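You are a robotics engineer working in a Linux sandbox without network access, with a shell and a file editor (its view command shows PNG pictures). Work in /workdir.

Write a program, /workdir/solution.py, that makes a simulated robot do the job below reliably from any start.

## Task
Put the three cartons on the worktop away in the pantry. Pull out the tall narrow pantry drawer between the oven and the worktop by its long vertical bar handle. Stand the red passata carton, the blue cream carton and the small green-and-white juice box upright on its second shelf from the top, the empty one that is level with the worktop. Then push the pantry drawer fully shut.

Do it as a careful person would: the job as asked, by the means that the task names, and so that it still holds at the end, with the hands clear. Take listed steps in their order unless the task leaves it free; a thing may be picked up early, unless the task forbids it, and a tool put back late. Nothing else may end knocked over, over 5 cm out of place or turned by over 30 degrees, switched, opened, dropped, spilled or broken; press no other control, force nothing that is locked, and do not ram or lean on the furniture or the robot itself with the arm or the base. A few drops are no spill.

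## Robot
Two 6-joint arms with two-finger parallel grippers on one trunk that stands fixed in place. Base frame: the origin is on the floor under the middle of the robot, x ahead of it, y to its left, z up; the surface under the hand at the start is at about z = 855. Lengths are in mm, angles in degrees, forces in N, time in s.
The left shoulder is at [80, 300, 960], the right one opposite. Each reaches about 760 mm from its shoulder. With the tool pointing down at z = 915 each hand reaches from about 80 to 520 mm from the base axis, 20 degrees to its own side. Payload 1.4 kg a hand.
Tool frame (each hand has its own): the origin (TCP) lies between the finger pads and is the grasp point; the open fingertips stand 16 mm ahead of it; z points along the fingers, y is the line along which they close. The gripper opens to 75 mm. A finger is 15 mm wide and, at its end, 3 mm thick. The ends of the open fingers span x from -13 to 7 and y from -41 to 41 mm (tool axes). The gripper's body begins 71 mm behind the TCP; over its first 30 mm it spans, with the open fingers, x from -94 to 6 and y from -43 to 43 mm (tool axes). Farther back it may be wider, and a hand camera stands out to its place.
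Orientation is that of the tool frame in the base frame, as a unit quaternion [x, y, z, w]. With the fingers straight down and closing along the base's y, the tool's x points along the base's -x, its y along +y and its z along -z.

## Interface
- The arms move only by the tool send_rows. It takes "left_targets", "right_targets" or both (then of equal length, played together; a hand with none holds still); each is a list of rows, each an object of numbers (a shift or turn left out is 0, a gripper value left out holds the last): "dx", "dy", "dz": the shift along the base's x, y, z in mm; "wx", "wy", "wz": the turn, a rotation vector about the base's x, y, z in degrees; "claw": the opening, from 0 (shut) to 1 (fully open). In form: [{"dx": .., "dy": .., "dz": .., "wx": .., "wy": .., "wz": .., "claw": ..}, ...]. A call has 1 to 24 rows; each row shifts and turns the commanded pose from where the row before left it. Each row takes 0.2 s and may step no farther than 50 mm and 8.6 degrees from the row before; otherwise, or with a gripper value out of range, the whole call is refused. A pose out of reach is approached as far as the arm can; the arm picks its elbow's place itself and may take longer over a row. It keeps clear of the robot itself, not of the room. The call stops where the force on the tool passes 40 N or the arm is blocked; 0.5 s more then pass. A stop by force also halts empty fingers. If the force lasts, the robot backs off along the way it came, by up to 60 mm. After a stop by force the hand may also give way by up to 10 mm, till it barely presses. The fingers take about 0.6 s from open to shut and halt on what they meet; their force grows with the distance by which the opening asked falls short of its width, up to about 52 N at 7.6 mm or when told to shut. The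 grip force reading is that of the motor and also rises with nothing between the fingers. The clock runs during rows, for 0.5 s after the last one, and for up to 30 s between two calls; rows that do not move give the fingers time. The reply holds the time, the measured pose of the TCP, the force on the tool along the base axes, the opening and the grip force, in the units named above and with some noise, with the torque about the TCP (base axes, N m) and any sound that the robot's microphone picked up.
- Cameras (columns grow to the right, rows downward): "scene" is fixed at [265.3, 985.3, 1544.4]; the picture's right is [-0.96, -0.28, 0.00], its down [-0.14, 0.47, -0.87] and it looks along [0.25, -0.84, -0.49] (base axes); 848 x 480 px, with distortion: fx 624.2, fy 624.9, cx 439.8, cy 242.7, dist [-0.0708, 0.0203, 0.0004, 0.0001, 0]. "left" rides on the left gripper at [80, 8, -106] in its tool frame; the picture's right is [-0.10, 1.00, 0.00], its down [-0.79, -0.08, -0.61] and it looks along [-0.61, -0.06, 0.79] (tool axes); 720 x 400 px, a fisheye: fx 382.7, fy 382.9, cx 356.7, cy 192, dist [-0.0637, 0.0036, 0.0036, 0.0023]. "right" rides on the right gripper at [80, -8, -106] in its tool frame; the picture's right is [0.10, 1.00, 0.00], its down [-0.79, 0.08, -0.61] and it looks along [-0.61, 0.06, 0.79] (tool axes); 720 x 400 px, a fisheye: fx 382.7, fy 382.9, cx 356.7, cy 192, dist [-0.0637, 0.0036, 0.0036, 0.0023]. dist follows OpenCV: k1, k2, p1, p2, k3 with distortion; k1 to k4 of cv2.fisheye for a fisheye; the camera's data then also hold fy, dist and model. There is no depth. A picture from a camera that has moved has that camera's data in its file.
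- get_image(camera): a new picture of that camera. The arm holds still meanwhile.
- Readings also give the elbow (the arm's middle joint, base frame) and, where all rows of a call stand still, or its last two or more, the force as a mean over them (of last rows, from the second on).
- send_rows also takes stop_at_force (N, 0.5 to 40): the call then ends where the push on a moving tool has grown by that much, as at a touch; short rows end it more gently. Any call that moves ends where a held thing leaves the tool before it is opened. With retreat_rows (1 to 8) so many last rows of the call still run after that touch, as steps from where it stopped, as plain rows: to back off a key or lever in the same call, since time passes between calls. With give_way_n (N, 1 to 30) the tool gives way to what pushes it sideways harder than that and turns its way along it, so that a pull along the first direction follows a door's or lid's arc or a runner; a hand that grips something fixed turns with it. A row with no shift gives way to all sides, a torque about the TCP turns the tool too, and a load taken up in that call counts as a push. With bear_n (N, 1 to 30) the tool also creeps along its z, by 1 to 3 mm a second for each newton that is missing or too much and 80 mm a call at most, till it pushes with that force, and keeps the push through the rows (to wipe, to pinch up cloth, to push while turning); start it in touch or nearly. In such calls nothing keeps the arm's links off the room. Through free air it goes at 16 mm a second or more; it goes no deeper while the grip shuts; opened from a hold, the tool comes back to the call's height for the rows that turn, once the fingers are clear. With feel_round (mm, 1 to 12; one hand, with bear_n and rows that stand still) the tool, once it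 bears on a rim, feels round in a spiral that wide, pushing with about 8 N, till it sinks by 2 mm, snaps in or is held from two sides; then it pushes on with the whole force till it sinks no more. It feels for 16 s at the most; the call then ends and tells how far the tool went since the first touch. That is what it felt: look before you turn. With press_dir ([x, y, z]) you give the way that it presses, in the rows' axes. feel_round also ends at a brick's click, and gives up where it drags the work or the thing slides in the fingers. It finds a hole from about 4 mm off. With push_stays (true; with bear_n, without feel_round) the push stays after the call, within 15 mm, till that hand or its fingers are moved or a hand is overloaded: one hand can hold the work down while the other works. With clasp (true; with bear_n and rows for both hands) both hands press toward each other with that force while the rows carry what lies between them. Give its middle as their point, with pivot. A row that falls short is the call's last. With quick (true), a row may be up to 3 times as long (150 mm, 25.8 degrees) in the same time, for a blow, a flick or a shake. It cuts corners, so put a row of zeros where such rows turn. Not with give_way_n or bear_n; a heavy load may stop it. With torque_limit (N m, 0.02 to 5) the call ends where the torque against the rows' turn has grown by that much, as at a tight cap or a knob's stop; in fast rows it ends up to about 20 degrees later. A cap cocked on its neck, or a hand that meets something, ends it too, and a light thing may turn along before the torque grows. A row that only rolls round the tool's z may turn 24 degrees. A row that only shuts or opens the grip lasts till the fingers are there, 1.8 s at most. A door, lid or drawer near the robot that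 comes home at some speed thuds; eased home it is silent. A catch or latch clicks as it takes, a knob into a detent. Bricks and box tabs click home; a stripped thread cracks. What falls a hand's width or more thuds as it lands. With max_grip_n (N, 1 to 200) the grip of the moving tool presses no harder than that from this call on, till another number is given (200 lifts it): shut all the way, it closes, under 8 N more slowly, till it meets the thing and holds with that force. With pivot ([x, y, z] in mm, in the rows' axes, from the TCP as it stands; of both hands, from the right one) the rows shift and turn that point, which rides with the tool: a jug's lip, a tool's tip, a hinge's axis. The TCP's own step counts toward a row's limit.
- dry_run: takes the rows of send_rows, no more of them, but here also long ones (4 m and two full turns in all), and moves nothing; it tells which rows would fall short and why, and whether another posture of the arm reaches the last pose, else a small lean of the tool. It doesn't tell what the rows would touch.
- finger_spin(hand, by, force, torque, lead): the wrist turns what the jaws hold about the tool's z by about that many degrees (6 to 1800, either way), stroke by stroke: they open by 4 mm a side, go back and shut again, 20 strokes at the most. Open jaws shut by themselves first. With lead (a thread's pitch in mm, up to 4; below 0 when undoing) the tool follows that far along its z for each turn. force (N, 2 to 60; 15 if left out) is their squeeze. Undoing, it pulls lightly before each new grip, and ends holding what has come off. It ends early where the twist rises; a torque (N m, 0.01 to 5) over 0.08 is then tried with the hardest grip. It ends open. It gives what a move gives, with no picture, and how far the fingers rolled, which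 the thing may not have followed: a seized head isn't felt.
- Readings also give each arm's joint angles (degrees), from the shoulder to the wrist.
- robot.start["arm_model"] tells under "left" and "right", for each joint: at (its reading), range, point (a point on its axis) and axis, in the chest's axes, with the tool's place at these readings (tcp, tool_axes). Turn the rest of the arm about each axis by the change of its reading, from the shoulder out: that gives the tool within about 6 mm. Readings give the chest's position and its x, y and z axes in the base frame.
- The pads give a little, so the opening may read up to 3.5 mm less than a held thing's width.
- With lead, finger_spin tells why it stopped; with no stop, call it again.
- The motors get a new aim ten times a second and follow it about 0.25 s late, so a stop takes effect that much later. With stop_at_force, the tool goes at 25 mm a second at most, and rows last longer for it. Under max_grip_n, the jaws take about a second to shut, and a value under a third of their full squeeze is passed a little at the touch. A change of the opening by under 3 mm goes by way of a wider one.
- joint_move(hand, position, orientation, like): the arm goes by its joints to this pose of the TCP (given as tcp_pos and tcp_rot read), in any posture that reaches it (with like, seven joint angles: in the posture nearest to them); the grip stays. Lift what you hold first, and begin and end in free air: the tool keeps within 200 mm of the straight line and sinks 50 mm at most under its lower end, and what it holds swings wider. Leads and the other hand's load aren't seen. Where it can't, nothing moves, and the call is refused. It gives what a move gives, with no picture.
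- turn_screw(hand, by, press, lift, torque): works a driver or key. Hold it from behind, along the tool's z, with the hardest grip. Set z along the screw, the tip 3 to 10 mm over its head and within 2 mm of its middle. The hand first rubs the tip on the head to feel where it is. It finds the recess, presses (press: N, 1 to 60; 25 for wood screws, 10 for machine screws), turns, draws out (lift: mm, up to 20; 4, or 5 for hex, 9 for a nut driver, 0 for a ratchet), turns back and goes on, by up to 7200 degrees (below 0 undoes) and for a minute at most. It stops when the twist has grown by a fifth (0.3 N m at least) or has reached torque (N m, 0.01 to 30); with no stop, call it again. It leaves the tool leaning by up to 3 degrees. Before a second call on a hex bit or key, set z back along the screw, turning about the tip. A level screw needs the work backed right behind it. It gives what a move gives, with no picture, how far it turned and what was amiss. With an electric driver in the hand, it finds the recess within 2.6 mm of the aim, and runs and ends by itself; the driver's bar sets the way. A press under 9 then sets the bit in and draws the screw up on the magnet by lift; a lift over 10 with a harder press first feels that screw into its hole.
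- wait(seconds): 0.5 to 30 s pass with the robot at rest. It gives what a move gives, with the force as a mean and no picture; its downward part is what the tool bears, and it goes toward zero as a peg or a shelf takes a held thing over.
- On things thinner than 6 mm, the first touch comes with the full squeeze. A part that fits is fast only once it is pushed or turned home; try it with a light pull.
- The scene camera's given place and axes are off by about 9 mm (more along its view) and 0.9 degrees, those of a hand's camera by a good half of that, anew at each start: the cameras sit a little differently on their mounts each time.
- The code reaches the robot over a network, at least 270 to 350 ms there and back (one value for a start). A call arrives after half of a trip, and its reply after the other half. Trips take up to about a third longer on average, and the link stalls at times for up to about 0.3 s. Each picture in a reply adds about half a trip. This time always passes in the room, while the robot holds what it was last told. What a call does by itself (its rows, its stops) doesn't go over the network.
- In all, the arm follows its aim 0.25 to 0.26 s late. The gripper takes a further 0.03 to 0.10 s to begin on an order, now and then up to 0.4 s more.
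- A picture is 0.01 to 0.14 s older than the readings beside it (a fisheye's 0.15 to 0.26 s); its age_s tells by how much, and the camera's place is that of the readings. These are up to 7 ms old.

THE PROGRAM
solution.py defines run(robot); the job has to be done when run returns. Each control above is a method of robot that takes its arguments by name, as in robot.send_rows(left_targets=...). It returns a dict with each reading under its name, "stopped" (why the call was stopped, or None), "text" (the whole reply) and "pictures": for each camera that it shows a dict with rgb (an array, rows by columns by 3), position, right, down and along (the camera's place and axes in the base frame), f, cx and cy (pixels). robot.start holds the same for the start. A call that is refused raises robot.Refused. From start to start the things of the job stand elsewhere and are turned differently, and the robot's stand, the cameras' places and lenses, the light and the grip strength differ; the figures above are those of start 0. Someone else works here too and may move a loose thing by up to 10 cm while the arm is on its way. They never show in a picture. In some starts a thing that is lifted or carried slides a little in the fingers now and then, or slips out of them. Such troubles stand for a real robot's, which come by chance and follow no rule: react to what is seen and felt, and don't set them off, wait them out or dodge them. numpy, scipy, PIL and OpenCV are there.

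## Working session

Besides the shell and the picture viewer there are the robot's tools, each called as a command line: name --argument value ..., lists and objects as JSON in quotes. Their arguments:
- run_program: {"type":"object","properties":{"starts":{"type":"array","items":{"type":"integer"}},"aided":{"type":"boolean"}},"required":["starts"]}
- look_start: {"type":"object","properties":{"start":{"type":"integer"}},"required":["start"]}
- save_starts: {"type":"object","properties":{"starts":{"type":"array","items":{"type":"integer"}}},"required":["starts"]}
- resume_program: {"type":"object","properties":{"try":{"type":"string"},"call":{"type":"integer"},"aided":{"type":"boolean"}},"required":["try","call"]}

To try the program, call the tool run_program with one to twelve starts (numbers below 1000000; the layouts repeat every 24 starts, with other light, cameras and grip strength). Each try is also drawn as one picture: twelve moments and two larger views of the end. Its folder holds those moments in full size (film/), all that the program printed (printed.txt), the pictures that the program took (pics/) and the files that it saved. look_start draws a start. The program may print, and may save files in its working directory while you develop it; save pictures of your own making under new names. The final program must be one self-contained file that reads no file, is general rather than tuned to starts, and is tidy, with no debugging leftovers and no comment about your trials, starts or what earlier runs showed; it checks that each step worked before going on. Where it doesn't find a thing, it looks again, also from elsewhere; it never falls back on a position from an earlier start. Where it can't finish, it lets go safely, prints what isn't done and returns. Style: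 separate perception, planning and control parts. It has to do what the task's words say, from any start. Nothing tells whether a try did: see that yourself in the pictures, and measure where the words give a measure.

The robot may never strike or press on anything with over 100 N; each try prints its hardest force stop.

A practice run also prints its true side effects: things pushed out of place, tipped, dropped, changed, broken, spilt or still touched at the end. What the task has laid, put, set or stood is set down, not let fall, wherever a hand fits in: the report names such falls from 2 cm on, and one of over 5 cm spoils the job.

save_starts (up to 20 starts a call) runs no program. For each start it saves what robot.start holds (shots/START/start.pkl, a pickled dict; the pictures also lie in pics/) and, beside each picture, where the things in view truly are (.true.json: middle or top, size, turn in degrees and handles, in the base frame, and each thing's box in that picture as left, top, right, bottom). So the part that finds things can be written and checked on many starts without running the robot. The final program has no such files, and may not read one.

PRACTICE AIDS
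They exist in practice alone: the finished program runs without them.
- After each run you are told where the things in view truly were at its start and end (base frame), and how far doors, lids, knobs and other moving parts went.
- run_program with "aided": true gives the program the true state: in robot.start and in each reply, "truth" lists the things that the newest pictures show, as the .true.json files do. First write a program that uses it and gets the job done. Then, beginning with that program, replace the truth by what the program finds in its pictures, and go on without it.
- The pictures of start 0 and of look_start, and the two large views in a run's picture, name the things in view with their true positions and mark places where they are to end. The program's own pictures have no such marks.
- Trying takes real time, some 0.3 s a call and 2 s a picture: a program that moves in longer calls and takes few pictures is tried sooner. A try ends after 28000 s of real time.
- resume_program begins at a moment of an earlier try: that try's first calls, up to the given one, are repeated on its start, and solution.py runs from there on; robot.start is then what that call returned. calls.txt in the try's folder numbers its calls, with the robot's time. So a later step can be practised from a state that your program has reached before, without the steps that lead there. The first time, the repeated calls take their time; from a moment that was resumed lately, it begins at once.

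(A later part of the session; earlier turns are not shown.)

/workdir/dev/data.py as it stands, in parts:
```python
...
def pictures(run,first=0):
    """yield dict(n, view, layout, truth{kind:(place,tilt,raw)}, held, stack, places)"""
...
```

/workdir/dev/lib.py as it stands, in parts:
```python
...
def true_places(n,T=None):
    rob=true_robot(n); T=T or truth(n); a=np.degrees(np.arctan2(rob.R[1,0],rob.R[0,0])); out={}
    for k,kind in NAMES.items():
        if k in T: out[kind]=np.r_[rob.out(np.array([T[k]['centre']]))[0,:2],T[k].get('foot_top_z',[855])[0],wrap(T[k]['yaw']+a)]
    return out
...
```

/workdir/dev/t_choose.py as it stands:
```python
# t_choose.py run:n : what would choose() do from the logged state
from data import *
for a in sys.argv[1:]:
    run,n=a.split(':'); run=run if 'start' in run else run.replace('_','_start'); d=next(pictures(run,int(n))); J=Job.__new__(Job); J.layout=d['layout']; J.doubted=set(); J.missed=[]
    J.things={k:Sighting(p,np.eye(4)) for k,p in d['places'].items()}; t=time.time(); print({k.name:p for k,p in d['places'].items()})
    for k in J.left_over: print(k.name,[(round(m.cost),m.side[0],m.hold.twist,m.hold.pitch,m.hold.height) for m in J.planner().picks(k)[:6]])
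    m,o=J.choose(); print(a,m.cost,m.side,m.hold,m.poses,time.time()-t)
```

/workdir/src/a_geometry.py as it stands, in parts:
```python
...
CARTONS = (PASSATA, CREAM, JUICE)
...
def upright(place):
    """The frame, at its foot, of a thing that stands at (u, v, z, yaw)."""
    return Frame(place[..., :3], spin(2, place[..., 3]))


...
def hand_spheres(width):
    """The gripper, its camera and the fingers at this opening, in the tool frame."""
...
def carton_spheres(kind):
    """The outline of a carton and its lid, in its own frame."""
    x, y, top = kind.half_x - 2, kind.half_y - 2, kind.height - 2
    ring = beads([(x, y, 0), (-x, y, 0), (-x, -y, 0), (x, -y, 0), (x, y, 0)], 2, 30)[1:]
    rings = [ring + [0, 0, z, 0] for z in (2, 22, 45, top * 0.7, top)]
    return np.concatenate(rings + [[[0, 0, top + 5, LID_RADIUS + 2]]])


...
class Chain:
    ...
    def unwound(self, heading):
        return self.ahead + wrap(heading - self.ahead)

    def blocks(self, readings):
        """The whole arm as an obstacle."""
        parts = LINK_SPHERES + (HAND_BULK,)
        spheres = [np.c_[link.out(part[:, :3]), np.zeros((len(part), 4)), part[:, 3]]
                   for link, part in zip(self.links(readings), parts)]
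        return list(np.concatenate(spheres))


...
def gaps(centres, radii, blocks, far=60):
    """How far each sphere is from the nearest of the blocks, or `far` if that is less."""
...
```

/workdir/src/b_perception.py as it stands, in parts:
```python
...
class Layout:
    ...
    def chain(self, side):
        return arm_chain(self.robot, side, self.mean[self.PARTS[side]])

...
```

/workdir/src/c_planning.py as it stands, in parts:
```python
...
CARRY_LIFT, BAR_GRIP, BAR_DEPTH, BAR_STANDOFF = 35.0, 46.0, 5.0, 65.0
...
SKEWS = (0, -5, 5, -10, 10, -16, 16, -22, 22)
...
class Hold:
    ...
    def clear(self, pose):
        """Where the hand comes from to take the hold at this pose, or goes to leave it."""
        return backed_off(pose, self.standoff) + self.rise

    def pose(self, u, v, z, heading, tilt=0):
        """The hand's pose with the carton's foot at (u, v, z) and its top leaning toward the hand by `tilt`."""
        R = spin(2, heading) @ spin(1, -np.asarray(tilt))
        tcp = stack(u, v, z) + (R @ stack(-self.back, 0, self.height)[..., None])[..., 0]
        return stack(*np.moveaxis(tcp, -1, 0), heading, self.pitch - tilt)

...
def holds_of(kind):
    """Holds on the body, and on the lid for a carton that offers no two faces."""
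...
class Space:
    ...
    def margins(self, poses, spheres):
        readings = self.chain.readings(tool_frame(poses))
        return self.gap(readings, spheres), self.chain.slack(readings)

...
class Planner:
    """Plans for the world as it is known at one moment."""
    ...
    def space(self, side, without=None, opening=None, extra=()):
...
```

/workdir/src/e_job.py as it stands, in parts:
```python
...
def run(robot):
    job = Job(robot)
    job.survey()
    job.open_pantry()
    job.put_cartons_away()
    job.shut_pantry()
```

```bash
cd /workdir && sed -n 380,731p src/b_perception.py
```

```text
            results.append(layout)
        return max(results, key=lambda layout: layout.score)


def kitchen_yaws(view):
    """Ways in which the robot may face, from the directions of level lines in the picture."""
    lines = cv2.createLineSegmentDetector().detect(view.grey.astype(np.uint8))[0][:, 0]
    ends = [view.rays(lines[:, i:i + 2]) @ view.given.R.T for i in (0, 2)]
    normal = unit(np.cross(*ends))
    length = np.linalg.norm(lines[:, :2] - lines[:, 2:], axis=1)
    level = (np.abs(normal[:, 2]) > 0.15) & (np.abs(normal[:, 2]) < 0.97) & (length > 20)
    angles = np.degrees(np.arctan2(normal[level, 1], normal[level, 0])) % 90
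    votes = gaussian_filter1d(np.histogram(angles, 180, (0, 90), weights=length[level])[0], 2, mode="wrap")
    tops = np.flatnonzero((votes > np.roll(votes, 1)) & (votes >= np.roll(votes, -1)))
    tops = tops[np.argsort(-votes[tops])[:3]] / 2 + 0.25
    return [yaw for top in tops for yaw in -top - np.arange(0, 360, 90) if -215 < yaw < -55]


def find_kitchen(view, mounts):
    """Layouts that fit the scene picture, the best first."""
    grey = np.log(cv2.GaussianBlur(view.grey, (0, 0), 1) + 25)
    dx, dy = cv2.Sobel(grey, -1, 1, 0) / 8, cv2.Sobel(grey, -1, 0, 1) / 8
    strength, facing = np.minimum(np.hypot(dx, dy) / 0.04, 1), np.degrees(np.arctan2(dy, dx))
    maps = []
    for angle in np.arange(0, 360, 15):
        lines = cv2.blur(strength * (np.abs(wrap(facing - angle)) < 15), (3, 3))
        maps.append(cv2.GaussianBlur(cv2.dilate(lines, np.ones((11, 11), np.uint8)), (0, 0), 3))
    maps, guesses = np.array(maps), []
    for yaw in kitchen_yaws(view):
        stands = grid(np.arange(100, 900, 14), np.arange(-300, 1000, 14), [0], [yaw])
        camera = upright(stands) @ view.given
        edges = kitchen_edges(0, np.array([500, 500, 1500]))
        points = np.linspace(edges[:, :3], edges[:, 3:6], 14, axis=1)[:, 1:-1].reshape(-1, 3)
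        edges = np.repeat(edges, 12, 0)
        pixels = view.pixels(camera.into(points))
        along = view.pixels(camera.into(points + (edges[:, 3:6] - edges[:, :3]) / 13)) - pixels
        darker = view.pixels(camera.into(points + edges[:, 6:9])) - pixels
        flip = along[..., 0] * darker[..., 1] > along[..., 1] * darker[..., 0]
        bins = np.round(np.degrees(np.arctan2(along[..., 1], along[..., 0])) / 15 + 6 + 12 * flip).astype(int) % 24
        inside = ((pixels > 0) & (pixels < np.array(grey.shape[::-1]) - 1)).all(-1)
        column, row = np.moveaxis(pixels * inside[..., None], -1, 0).astype(int)
        weight = inside * np.minimum(np.linalg.norm(along, axis=-1), 40)
        score = ((maps[bins, row, column] - 0.15) * weight).sum(1)
        for _ in range(5):
            best = np.argmax(score)
            guesses.append((score[best], stands[best, [0, 1, 3]]))
            score[np.linalg.norm(stands - stands[best], axis=1) < 45] = -np.inf
    guesses.sort(key=lambda guess: -guess[0])
    layouts = [Layout(stand, mounts).fitted(view) for _, stand in guesses[:12]]
    return sorted(layouts, key=lambda layout: -layout.score)


# ---- coloured patches: where the cartons are

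RED, GREEN, BLUE, YELLOW = np.eye(4)
LABELS = {CREAM: (22, 89.5, 114), JUICE: (18, 77, 98.5)}
# The colours of the body and the lid, and the prints on the long faces as (half width, low, high, colour).
LOOKS = {CUP: (RED, RED, []),
         PASSATA: (RED, RED, [(32, 76, 89, 0.5 * RED + 0.2 * YELLOW), (22, 108, 115, 0.6 * RED)]),
         CREAM: (BLUE, BLUE, [(*LABELS[CREAM], 0.05 * BLUE), (13, 54, 81, 0.45 * BLUE), (16, 12, 42, 0.7 * RED)]),
         JUICE: (0.7 * GREEN, YELLOW,
                 [(*LABELS[JUICE], 0.1 * GREEN), (18, 57, 65, 0.3 * GREEN), (12, 14, 40, 0.6 * RED)])}


@cache
def colour_patches(kind, size):
    """Rows (centre, normal, area, colour) that tile the coloured parts of a thing's surface."""
    rows, (body, lid, prints) = [], LOOKS[kind]
    half_x, half_y, height = kind.half_x, kind.half_y, kind.height

    def cells(low, high):
        borders = np.linspace(low, high, int(np.ceil((high - low) / size)) + 1)
        return (borders[1:] + borders[:-1]) / 2, borders[1] - borders[0]

    def cone(low, high, radius_low, radius):
        (arcs, arc), (zs, rise), (xs, dx) = cells(0, 2 * np.pi * radius), cells(low, high), cells(-radius, radius)
        for angle, z in grid(arcs / radius, zs):
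            r, out = np.interp(z, (low, high), (radius_low, radius)), np.array([np.cos(angle), np.sin(angle)])
            rows.append([*(r * out), z, *out, 0, arc * rise * r / radius, *lid])
        rows.extend([x, y, high, 0, 0, 1, dx * dx, *lid] for x, y in grid(xs, xs) if np.hypot(x, y) < radius)

    if kind is CUP:
        cone(0, height, 27, half_x)
        return np.array(rows)
    cone(height + 5, height + LID_HEIGHT, LID_RADIUS, LID_RADIUS)
    (xs, dx), (ys, dy), (zs, dz) = cells(-half_x, half_x), cells(-half_y, half_y), cells(0, height)
    rows.extend([x, y, height, 0, 0, 1, dx * dy, *(0.8 * body + 0.15 * lid)]
                for x, y in grid(xs, ys) if np.hypot(x, y) > 18)
    for sign in (1, -1):
        for x, z in grid(xs, zs):
            colour = next((ink for half, low, high, ink in prints if abs(x) < half and low < z < high), body)
            rows.append([x, sign * half_y, z, 0, sign, 0, dx * dz, *colour])
        band, rise = cells(height - 0.9 * half_y, height)
        end = [(y, z, dy * rise, body) for y, z in grid(ys, band)
               if height - z < max(0.47 * half_y, 0.9 * (half_y - abs(y)))]
        end += [(y, z, 2 * dz, 0.5 * body) for y, z in grid((1 - half_y, half_y - 1), zs[zs < band[0]])]
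        rows.extend([sign * half_x, y, z, sign, 0, 0, area, *colour] for y, z, area, colour in end)
    return np.array(rows)


def carton_edges(kind, frame, eye):
    """The outline of a carton's ink, in rows like the kitchen's edges, as seen from eye."""
    rows, top = [], kind.height + 1

    def line(face, points, ink_inside):
        """Points (right, up) run anticlockwise on the face."""
        for a, b in itertools.pairwise(np.array(points, float)):
            ends, inward = face.out(np.array([(*a, 0), (*b, 0)])), unit(np.array([a[1] - b[1], b[0] - a[0], 0]))
            rows.append([*ends.ravel(), *(face.R @ inward * (1 if ink_inside else -1)), 1, 0])

    sizes = [(kind.half_x, kind.half_y), (kind.half_y, kind.half_x)] * 2
    faces = [frame @ Frame(R=spin(2, 90 * i)) @ Frame((depth, 0, 0), np.eye(3)[[2, 0, 1]])
             for i, (depth, _) in enumerate(sizes)]
    facing = [unit(face.into(eye[None])[0] - [0, top / 2, 0])[2] for face in faces]
    from_above = frame.into(eye[None])[0, 2] > top
    for i, (face, (_, half)) in enumerate(zip(faces, sizes)):
        if (facing[i] > 0) != from_above:
            line(face, [(half, top), (-half, top)], True)
        if facing[i] <= 0:
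            continue
        line(face, [(-half, 0), (half, 0)], True)
        if facing[(i + 1) % 4] <= 0:
            line(face, [(half + 0.5, 0), (half + 0.5, top)], True)
        if facing[i - 1] <= 0:
            line(face, [(-half - 0.5, top), (-half - 0.5, 0)], True)
        if facing[i] > 0.15 and i % 2 == 0:
            x, z, flap = half - 2, top - 0.5 * half, 0.45 * half
            line(face, [(x, 2), (x, z), (flap, z), (0, z - flap), (-flap, z), (-x, z), (-x, 2), (x, 2)], False)
        elif facing[i] > 0.15 and kind in LABELS:
            x, low, high = LABELS[kind]
            line(face, [(x, low), (x, high), (-x, high), (-x, low), (x, low)], False)
    return np.array(rows).reshape(-1, 11)


def corners(kind):
    body = grid((-kind.half_x, kind.half_x), (-kind.half_y, kind.half_y), (0, kind.height))
    lid = grid((-LID_RADIUS, LID_RADIUS), (-LID_RADIUS, LID_RADIUS), [kind.height + LID_HEIGHT])
    return body if kind is CUP else np.r_[body, lid]


@dataclass
class Sighting:
    """A fit of a thing: its place with covariance, the pixels it explains, the share of its colour that was
    found where it should be, the share of it that was not hidden, and the share of its outline found."""
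    place: np.ndarray
    cov: np.ndarray
    pixels: float = 0.0
    match: float = 0.0
    shown: float = 0.0
    outline: float = 0.0

    @property
    def usable(self):
        return self.match > 0.3 and self.shown > 0.3 and self.pixels > 60

    @property
    def sure(self):
        return self.usable and self.shown > 0.5 and (self.match + self.outline > 1.15 or self.match > 0.85)

    @property
    def merit(self):
        return self.pixels * (0.5 + self.outline) * (0.5 + self.shown)


class Finder:
    """Lays models of things on one picture: roughly by their colours, then closely by their outlines."""

    def __init__(self, view, frame, screens):
        self.view, self.frame, self.screens = view, frame, screens
        height, width = view.grey.shape
        pixels = grid(np.arange(0, height, 4) + 1.5, np.arange(0, width, 4) + 1.5)[:, ::-1]
        depth = free_path(frame.p, view.rays(pixels) @ frame.R.T, screens).reshape(height // 4, width // 4)
        self.depth = view.free * cv2.resize(depth.astype(np.float32), (width, height), None, 0, 0, cv2.INTER_NEAREST)

    def without(self, kind, place):
        """A finder that leaves out a thing which stands at this place."""
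        hidden = self.view.outline(self.frame.into(upright(place).out(corners(kind))))
        return changed(self, depth=self.depth * ~hidden, screens=self.screens + thing_blocks(kind, place))

    def compare(self, kind, frames, colours, size):
        """For each frame: the pixels explained, those in sight that could be, and those if nothing were hidden."""
        patches = colour_patches(kind, size)
        local = self.frame.inverse() @ frames
        points, own = local.out(patches[:, :3]), patches[:, 7:]
        distance = np.linalg.norm(points, axis=-1)
        facing = np.maximum(-(points * (patches[:, 3:6] @ np.swapaxes(local.R, -1, -2))).sum(-1), 0)
        area = patches[:, 6] * facing / distance ** 3 * self.view.focal.prod()
        pixels = self.view.pixels(points)
        shown = area * (sample(self.depth, pixels) > distance - 25)
        full = (own ** 2).sum(1)
        agreement = 2 * np.einsum("...pc,pc->...p", sample(colours, pixels), own) - full
        return (shown * agreement).sum(-1), shown @ full, area @ full

    def by_colour(self, kind, frames_of, guess, spread):
        """Search within about `spread` of the guess for the parameters x at which frames_of(x) fits best."""
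        rng = np.random.default_rng(0)
        scale = self.view.focal[0] / np.linalg.norm(frames_of(guess).p + [0, 0, 60] - self.frame.p)
        size = 4 if scale > 1.2 else 6
        colours = cv2.GaussianBlur(self.view.colours, (0, 0), max(0.6, 0.35 * size * scale))
        whole = max(self.compare(kind, frames_of(guess[None]), colours, size)[2][0], 1.0)
        mean, cov = guess, np.diag(np.square(spread))
        for _ in range(6):
            xs = np.vstack([mean, rng.multivariate_normal(mean, cov, 70)])
            score = 100 * self.compare(kind, frames_of(xs), colours, size)[0] / whole
            best = xs[np.argsort((((xs - guess) / spread) ** 2).sum(1) / 2 - score)[:12]]
            cov = 0.75 * (best - mean).T @ (best - mean) / len(best) + 0.25 * cov
            mean = best[:6].mean(0)
        return mean

    def by_outline(self, kind, frames_of, starts, cov):
        """The best fit of the outline within `cov` of any of the starts; the first start if there is none."""
        def marks_at(x):
            edges = carton_edges(kind, frames_of(x), self.frame.p)
            return EdgeMarks(self.view.inked, self.frame, edges, self.screens, spacing=5)

        def shifts_of(marks, old, new):
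            return marks.offsets(frames_of(old) @ frames_of(new).inverse() @ self.frame)

        fits = [fit_edges(start, cov, marks_at, shifts_of, 2.5, tries=600) for start in starts if kind is not CUP]
        fit = max((fit for fit in fits if fit.found > 0.45), key=lambda fit: fit.score, default=EdgeFit(starts[0], cov))
        found, shown, whole = np.ravel(self.compare(kind, frames_of(fit.mean[None]), self.view.colours, 3))
        return Sighting(fit.mean.copy(), fit.cov, found, found / (shown + 1), shown / (whole + 1), fit.found)

    def standing(self, kind, guess):
        """Fit a thing that stands near the guessed place. Its distance is the more in doubt the flatter the view."""
        rough = self.by_colour(kind, upright, guess, np.array([12, 12, 1, 15]))
        ray = rough[:3] + [0, 0, 50] - self.frame.p
        distance = np.linalg.norm(ray)
        along = np.r_[unit(ray[:2]), 0, 0] * min(0.1 * distance, (4 + distance / 200) * distance / abs(ray[2]))
        across = 3 + distance / 300
        cov = np.outer(along, along) + np.diag(np.array([across, across, 1 + distance / 250, 10]) ** 2)
        seen = self.by_outline(kind, upright, [rough, guess, rough + [0, 0, 0, 14], rough - [0, 0, 0, 14]], cov)
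        camera_error = 1.5 + distance / 200
        seen.cov = seen.cov + np.diag(np.array([camera_error, camera_error, 0, 2]) ** 2)
        seen.place[2] = guess[2]
        return seen

    def gripped(self, hold, tool):
        """The hold, corrected by the outline of the carton on which the fingers have just shut."""
        def frames_of(x):
            twist, pitch, height, back, aside = np.moveaxis(x, -1, 0)
            carton = replace(hold, twist=twist, pitch=pitch, height=height, back=back).carton()
            return tool @ Frame(stack(0, aside, 0)) @ carton

        start = np.array([hold.twist, hold.pitch, hold.height, hold.back, 0])
        spread = np.array([5 if hold.by_lid else 1.5, 0.7, 1.5, 4, 1.5])
        return replace(hold, back=self.by_outline(hold.kind, frames_of, [start], np.diag(spread ** 2)).place[3])

    def lacks(self, kind, place):
        """Whether the thing would show plainly at this place, but does not."""
        found, shown, whole = np.ravel(self.compare(kind, upright(place[None]), self.view.colours, 4))
        return shown > max(200, 0.6 * whole) and found < -0.5 * shown

    def search(self, kind, spots, known=None):
        """The best fit of a thing at its known place, else on any of the spots (u, v, z), or None."""
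        colour = (self.view.colours @ LOOKS[kind][0]).astype(np.float32) * (self.depth > 0)
        colour = cv2.dilate(colour, np.ones((7, 7), np.uint8))
        spine = grid([0], [0], np.arange(15, kind.height + 10, 12))
        spots = spots[(sample(colour, self.view.pixels(self.frame.into(spots[:, None] + spine))) > 0.5).any(1)]
        if not len(spots):
            return None
        sightings = [] if known is None else [self.standing(kind, known)]
        if sightings and sightings[0].sure and np.linalg.norm(sightings[0].place[:2] - known[:2]) < 10:
            return sightings[0]
        yaws = [0] if kind is CUP else np.arange(0, 180, 22.5)
        places = np.c_[np.repeat(spots, len(yaws), 0), np.tile(yaws, len(spots))]
        score = self.compare(kind, upright(places), cv2.GaussianBlur(self.view.colours, (0, 0), 2), 12)[0]
        while len(sightings) < 4 and score.max() > max([20] + [0.4 * seen.pixels for seen in sightings]):
            guess = places[np.argmax(score)]
            sightings.append(self.standing(kind, guess))
            score[(np.linalg.norm(places[:, :2] - guess[:2], axis=1) < 40)
                  & (np.abs(wrap(places[:, 3] - guess[3], 180)) < 30)] = -np.inf
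        return max((seen for seen in sightings if seen.usable), key=lambda seen: seen.merit, default=None)


WORKTOP_SPOTS = grid(np.arange(WALL + 20, WORKTOP_FRONT, 12), np.arange(185, 960, 12), [WORKTOP])


def find_things(finder, kinds, known):
    """Sightings of these things on the worktop. Red shows on the cup, the passata and the others' prints,
    so the blue and the green carton go first, and then the red thing that explains more."""
    sightings = {}
    for group in ([CREAM], [JUICE], [PASSATA, CUP], [PASSATA, CUP]):
        rest = finder
        for kind, place in known.items():
            if kind not in group and (kind in (CREAM, JUICE) or kind not in kinds) and kind not in sightings:
                rest = rest.without(kind, place)
        for kind, seen in sightings.items():
            rest = rest.without(kind, seen.place)
        found = {kind: rest.search(kind, WORKTOP_SPOTS, known.get(kind))
                 for kind in group if kind in kinds and kind not in sightings}
        found = {kind: seen for kind, seen in found.items() if seen}
        if found:
            kind = max(found, key=lambda kind: found[kind].pixels)
            sightings[kind] = found[kind]
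    return sightings


class HeldFace:
    """Follows a carton in the fingers by the print on the face that it turns to the hand's camera."""
    SLIDES = np.arange(-10, 61)

    def __init__(self, finder, mount, hold):
        kind, eye = hold.kind, (hold.carton().inverse() @ mount).p
        sizes = np.array([(kind.half_x, kind.half_y), (kind.half_y, kind.half_x)] * 2)
        turns = spin(2, np.arange(0, 360, 90))
        face = np.argmax(turns[:, :, 0] @ eye - sizes[:, 0])
        (depth, half), heights = sizes[face], np.arange(-self.SLIDES[-1], kind.height - self.SLIDES[0])
        self.points = stack(depth, np.arange(-half - 1, half + 2), heights[:, None]) @ turns[face].T
        self.mount, self.first = mount, hold
        self.print, self.shown = (rows[self.SLIDES[-1]:self.SLIDES[0]] for rows in self.flattened(finder, hold))

    def flattened(self, finder, hold):
        """The print's contrast in the plane of the face, a pixel to a millimetre, and where it is in sight."""
        points = self.mount.into(hold.carton().out(self.points))
        pixels = finder.view.pixels(points)
        shown = (sample(finder.depth, pixels) > np.linalg.norm(points, axis=-1) - 10).astype(np.float32)
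        shade = np.log(sample(finder.view.inked.grey, pixels) + 10) * shown
        fine, coarse = (cv2.GaussianBlur(shade, (0, 0), blur) / (cv2.GaussianBlur(shown, (0, 0), blur) + 1e-6)
                        for blur in (1.2, 7))
        return np.tanh(4 * (fine - coarse)) * shown, shown

    def follow(self, finder, last):
        """The hold that the picture shows, with a leaning to the last, and how well it matches, from 0 to 1."""
        def overlaps(now, first):
            return cv2.matchTemplate(now, first, cv2.TM_CCORR)[::-1, 0]

        best, match, heights = last, 0.0, self.first.height + self.SLIDES
        for pitches, backs in ((np.arange(-24, 25, 4), np.arange(-16, 25, 4)), (np.arange(-3, 4), np.arange(-3, 4))):
            for pitch, back in grid(best.pitch + pitches, best.back + backs):
                contrast, shown = self.flattened(finder, replace(self.first, pitch=pitch, back=back))
                power = overlaps(contrast ** 2, self.shown) * overlaps(shown, self.print ** 2)
                share = overlaps(shown, self.shown) / (self.shown.sum() + 1)
                matches = overlaps(contrast, self.print) / np.sqrt(np.abs(power) + 1) * np.clip(2 * share, 0, 1)
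                matches -= np.hypot(pitch - last.pitch, (back - last.back) / 2) / 200
                if matches.max() > match:
                    best, match = replace(last, pitch=pitch, back=back, height=heights[matches.argmax()]), matches.max()
        return best, match


def merged(old, new):
    """What is known of a thing's place after a new sighting. A sure one far from the old means it was moved."""
    if old is None:
        return new
    change = new.place - old.place
    change[3] = wrap(change[3], 180)
    loose = old.cov + np.diag([2, 2, 2, 1])
    weight = np.linalg.inv(loose + new.cov)
    if change @ weight @ change > 16:
        return new if new.sure else old
    return replace(new, place=old.place + loose @ weight @ change * [1, 1, 0, 1], cov=loose @ weight @ new.cov)
```

```bash
cd /workdir && cat > dev/t_why.py <<'EOF'
# t_why.py run:n kindname side : which constraint blocks each hold
from data import *
a=sys.argv[1]; run,n=a.split(':'); run=run.replace('_','_start'); d=next(pictures(run,int(n)))
kind=[k for k in CARTONS if k.name.startswith(sys.argv[2])][0]; side=sys.argv[3]
P=Planner(d['layout'],d['places']); sp=P.space(side,kind); pl=d['places'][kind]; print(pl, true_places(int(run.split('start')[1]))[kind])
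print('carton gap', gaps(upright(pl).out(carton_spheres(kind)[:,:3]),carton_spheres(kind)[:,3],[sp.blocks[0]]).min())
out=[]
for hold in holds_of(kind):
    for o in (0,180):
        for skew in SKEWS:
            if hold.by_lid and abs(skew)>6: continue
            h=sp.chain.unwound(pl[3]+hold.twist+o+skew); g=hold.pose(*pl[:3],h)[None]
            f=hand_spheres(hold.opening)
            m=[sp.margins(p,s) for p,s in ((g,f),(hold.clear(g),f),(g+[0,0,CARRY_LIFT,0,0],hold.spheres))]
            gs=np.array([x[0][0] for x in m]); ss=np.array([x[1][0] for x in m])
            out.append((min(gs[:2].min()-4,ss.min()-1),hold,h,skew,gs,ss))
out.sort(key=lambda r:-r[0])
for r in out[:14]: print('%.1f'%r[0],r[1].by_lid,r[1].twist,r[1].pitch,r[1].height,r[1].back,'h%.0f'%r[2],r[3],r[4],r[5])
EOF
python3 dev/t_why.py 008_0:137 pass right; python3 dev/t_choose.py 008_23:91
```

```text
[-144.9  203.6  855.   129.7] [-143.5  205.8  855.   -49. ]
carton gap -2.0
17.0 True 135 0 130.0 4 h-95 0 [21. 35. -2.] [33.3 50.7 29.1]
17.0 True 135 0 130.0 4 h-100 -5 [21. 35. -2.] [36.5 49.3 32.6]
17.0 True 135 0 130.0 4 h-90 5 [21.  35.  -1.7] [28.7 51.5 24. ]
15.5 True 150 0 130.0 4 h-85 -5 [21. 35. -2.] [22.3 44.6 16.5]
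15.1 True 120 0 130.0 4 h-105 5 [19.1 35.  -1.7] [38.7 49.8 34.9]
13.2 True 120 0 130.0 4 h-110 0 [17.2 37.3 -2. ] [39.9 49.3 36.2]
11.3 True 120 0 130.0 4 h-115 -5 [15.3 43.9 -2. ] [40.1 49.2 36.4]
10.3 True 120 10 132.0 0 h-105 5 [14.3 54.6 -1.7] [23.2 55.7 14.2]
10.2 True 105 -4 129.2 7 h-125 0 [14.2 49.3 -2. ] [41.9 43.1 39.1]
9.7 True 105 0 130.0 4 h-120 5 [13.7 49.9 -1.7] [39.4 51.1 35.7]
9.6 True 105 -4 129.2 7 h-120 5 [13.6 38.8 -1.7] [43.5 42.4 40.8]
8.8 True 135 10 132.0 0 h-100 -5 [16.3 54.9 -2. ] [20.1 56.9  9.8]
8.7 True 105 -4 129.2 7 h-130 -5 [12.7 52.7 -2. ] [39.3 44.1 36.4]
8.5 True 120 10 132.0 0 h-110 0 [12.5 54.8 -2. ] [24.7 57.  16.4]
{'cream carton': array([-342.2,  251.7,  855. ,  111. ]), 'cup': array([-495.2,  461.5,  855. ,    0.4]), 'juice box': array([ 163.4,   74.2,  850. , -179.8]), 'passata carton': array([241. ,  66.3, 850. , -89.8])}
cream carton [(22, 'r', 120, -4, 129.2), (24, 'r', 105, -4, 129.2)]
008_23:91 41.07052922808097 right Hold(kind=Kind(name='cream carton', half_x=26.0, half_y=26.0, height=120.0, weight=3.0), twist=120, pitch=-4, height=129.2, back=7, by_lid=True) [[-293.8  311.4  993.3 -129.    -4. ]
 [-337.8  257.2  984.2 -129.    -4. ]
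 [-337.8  257.2 1019.2 -129.    -4. ]] 19.70684289932251
```

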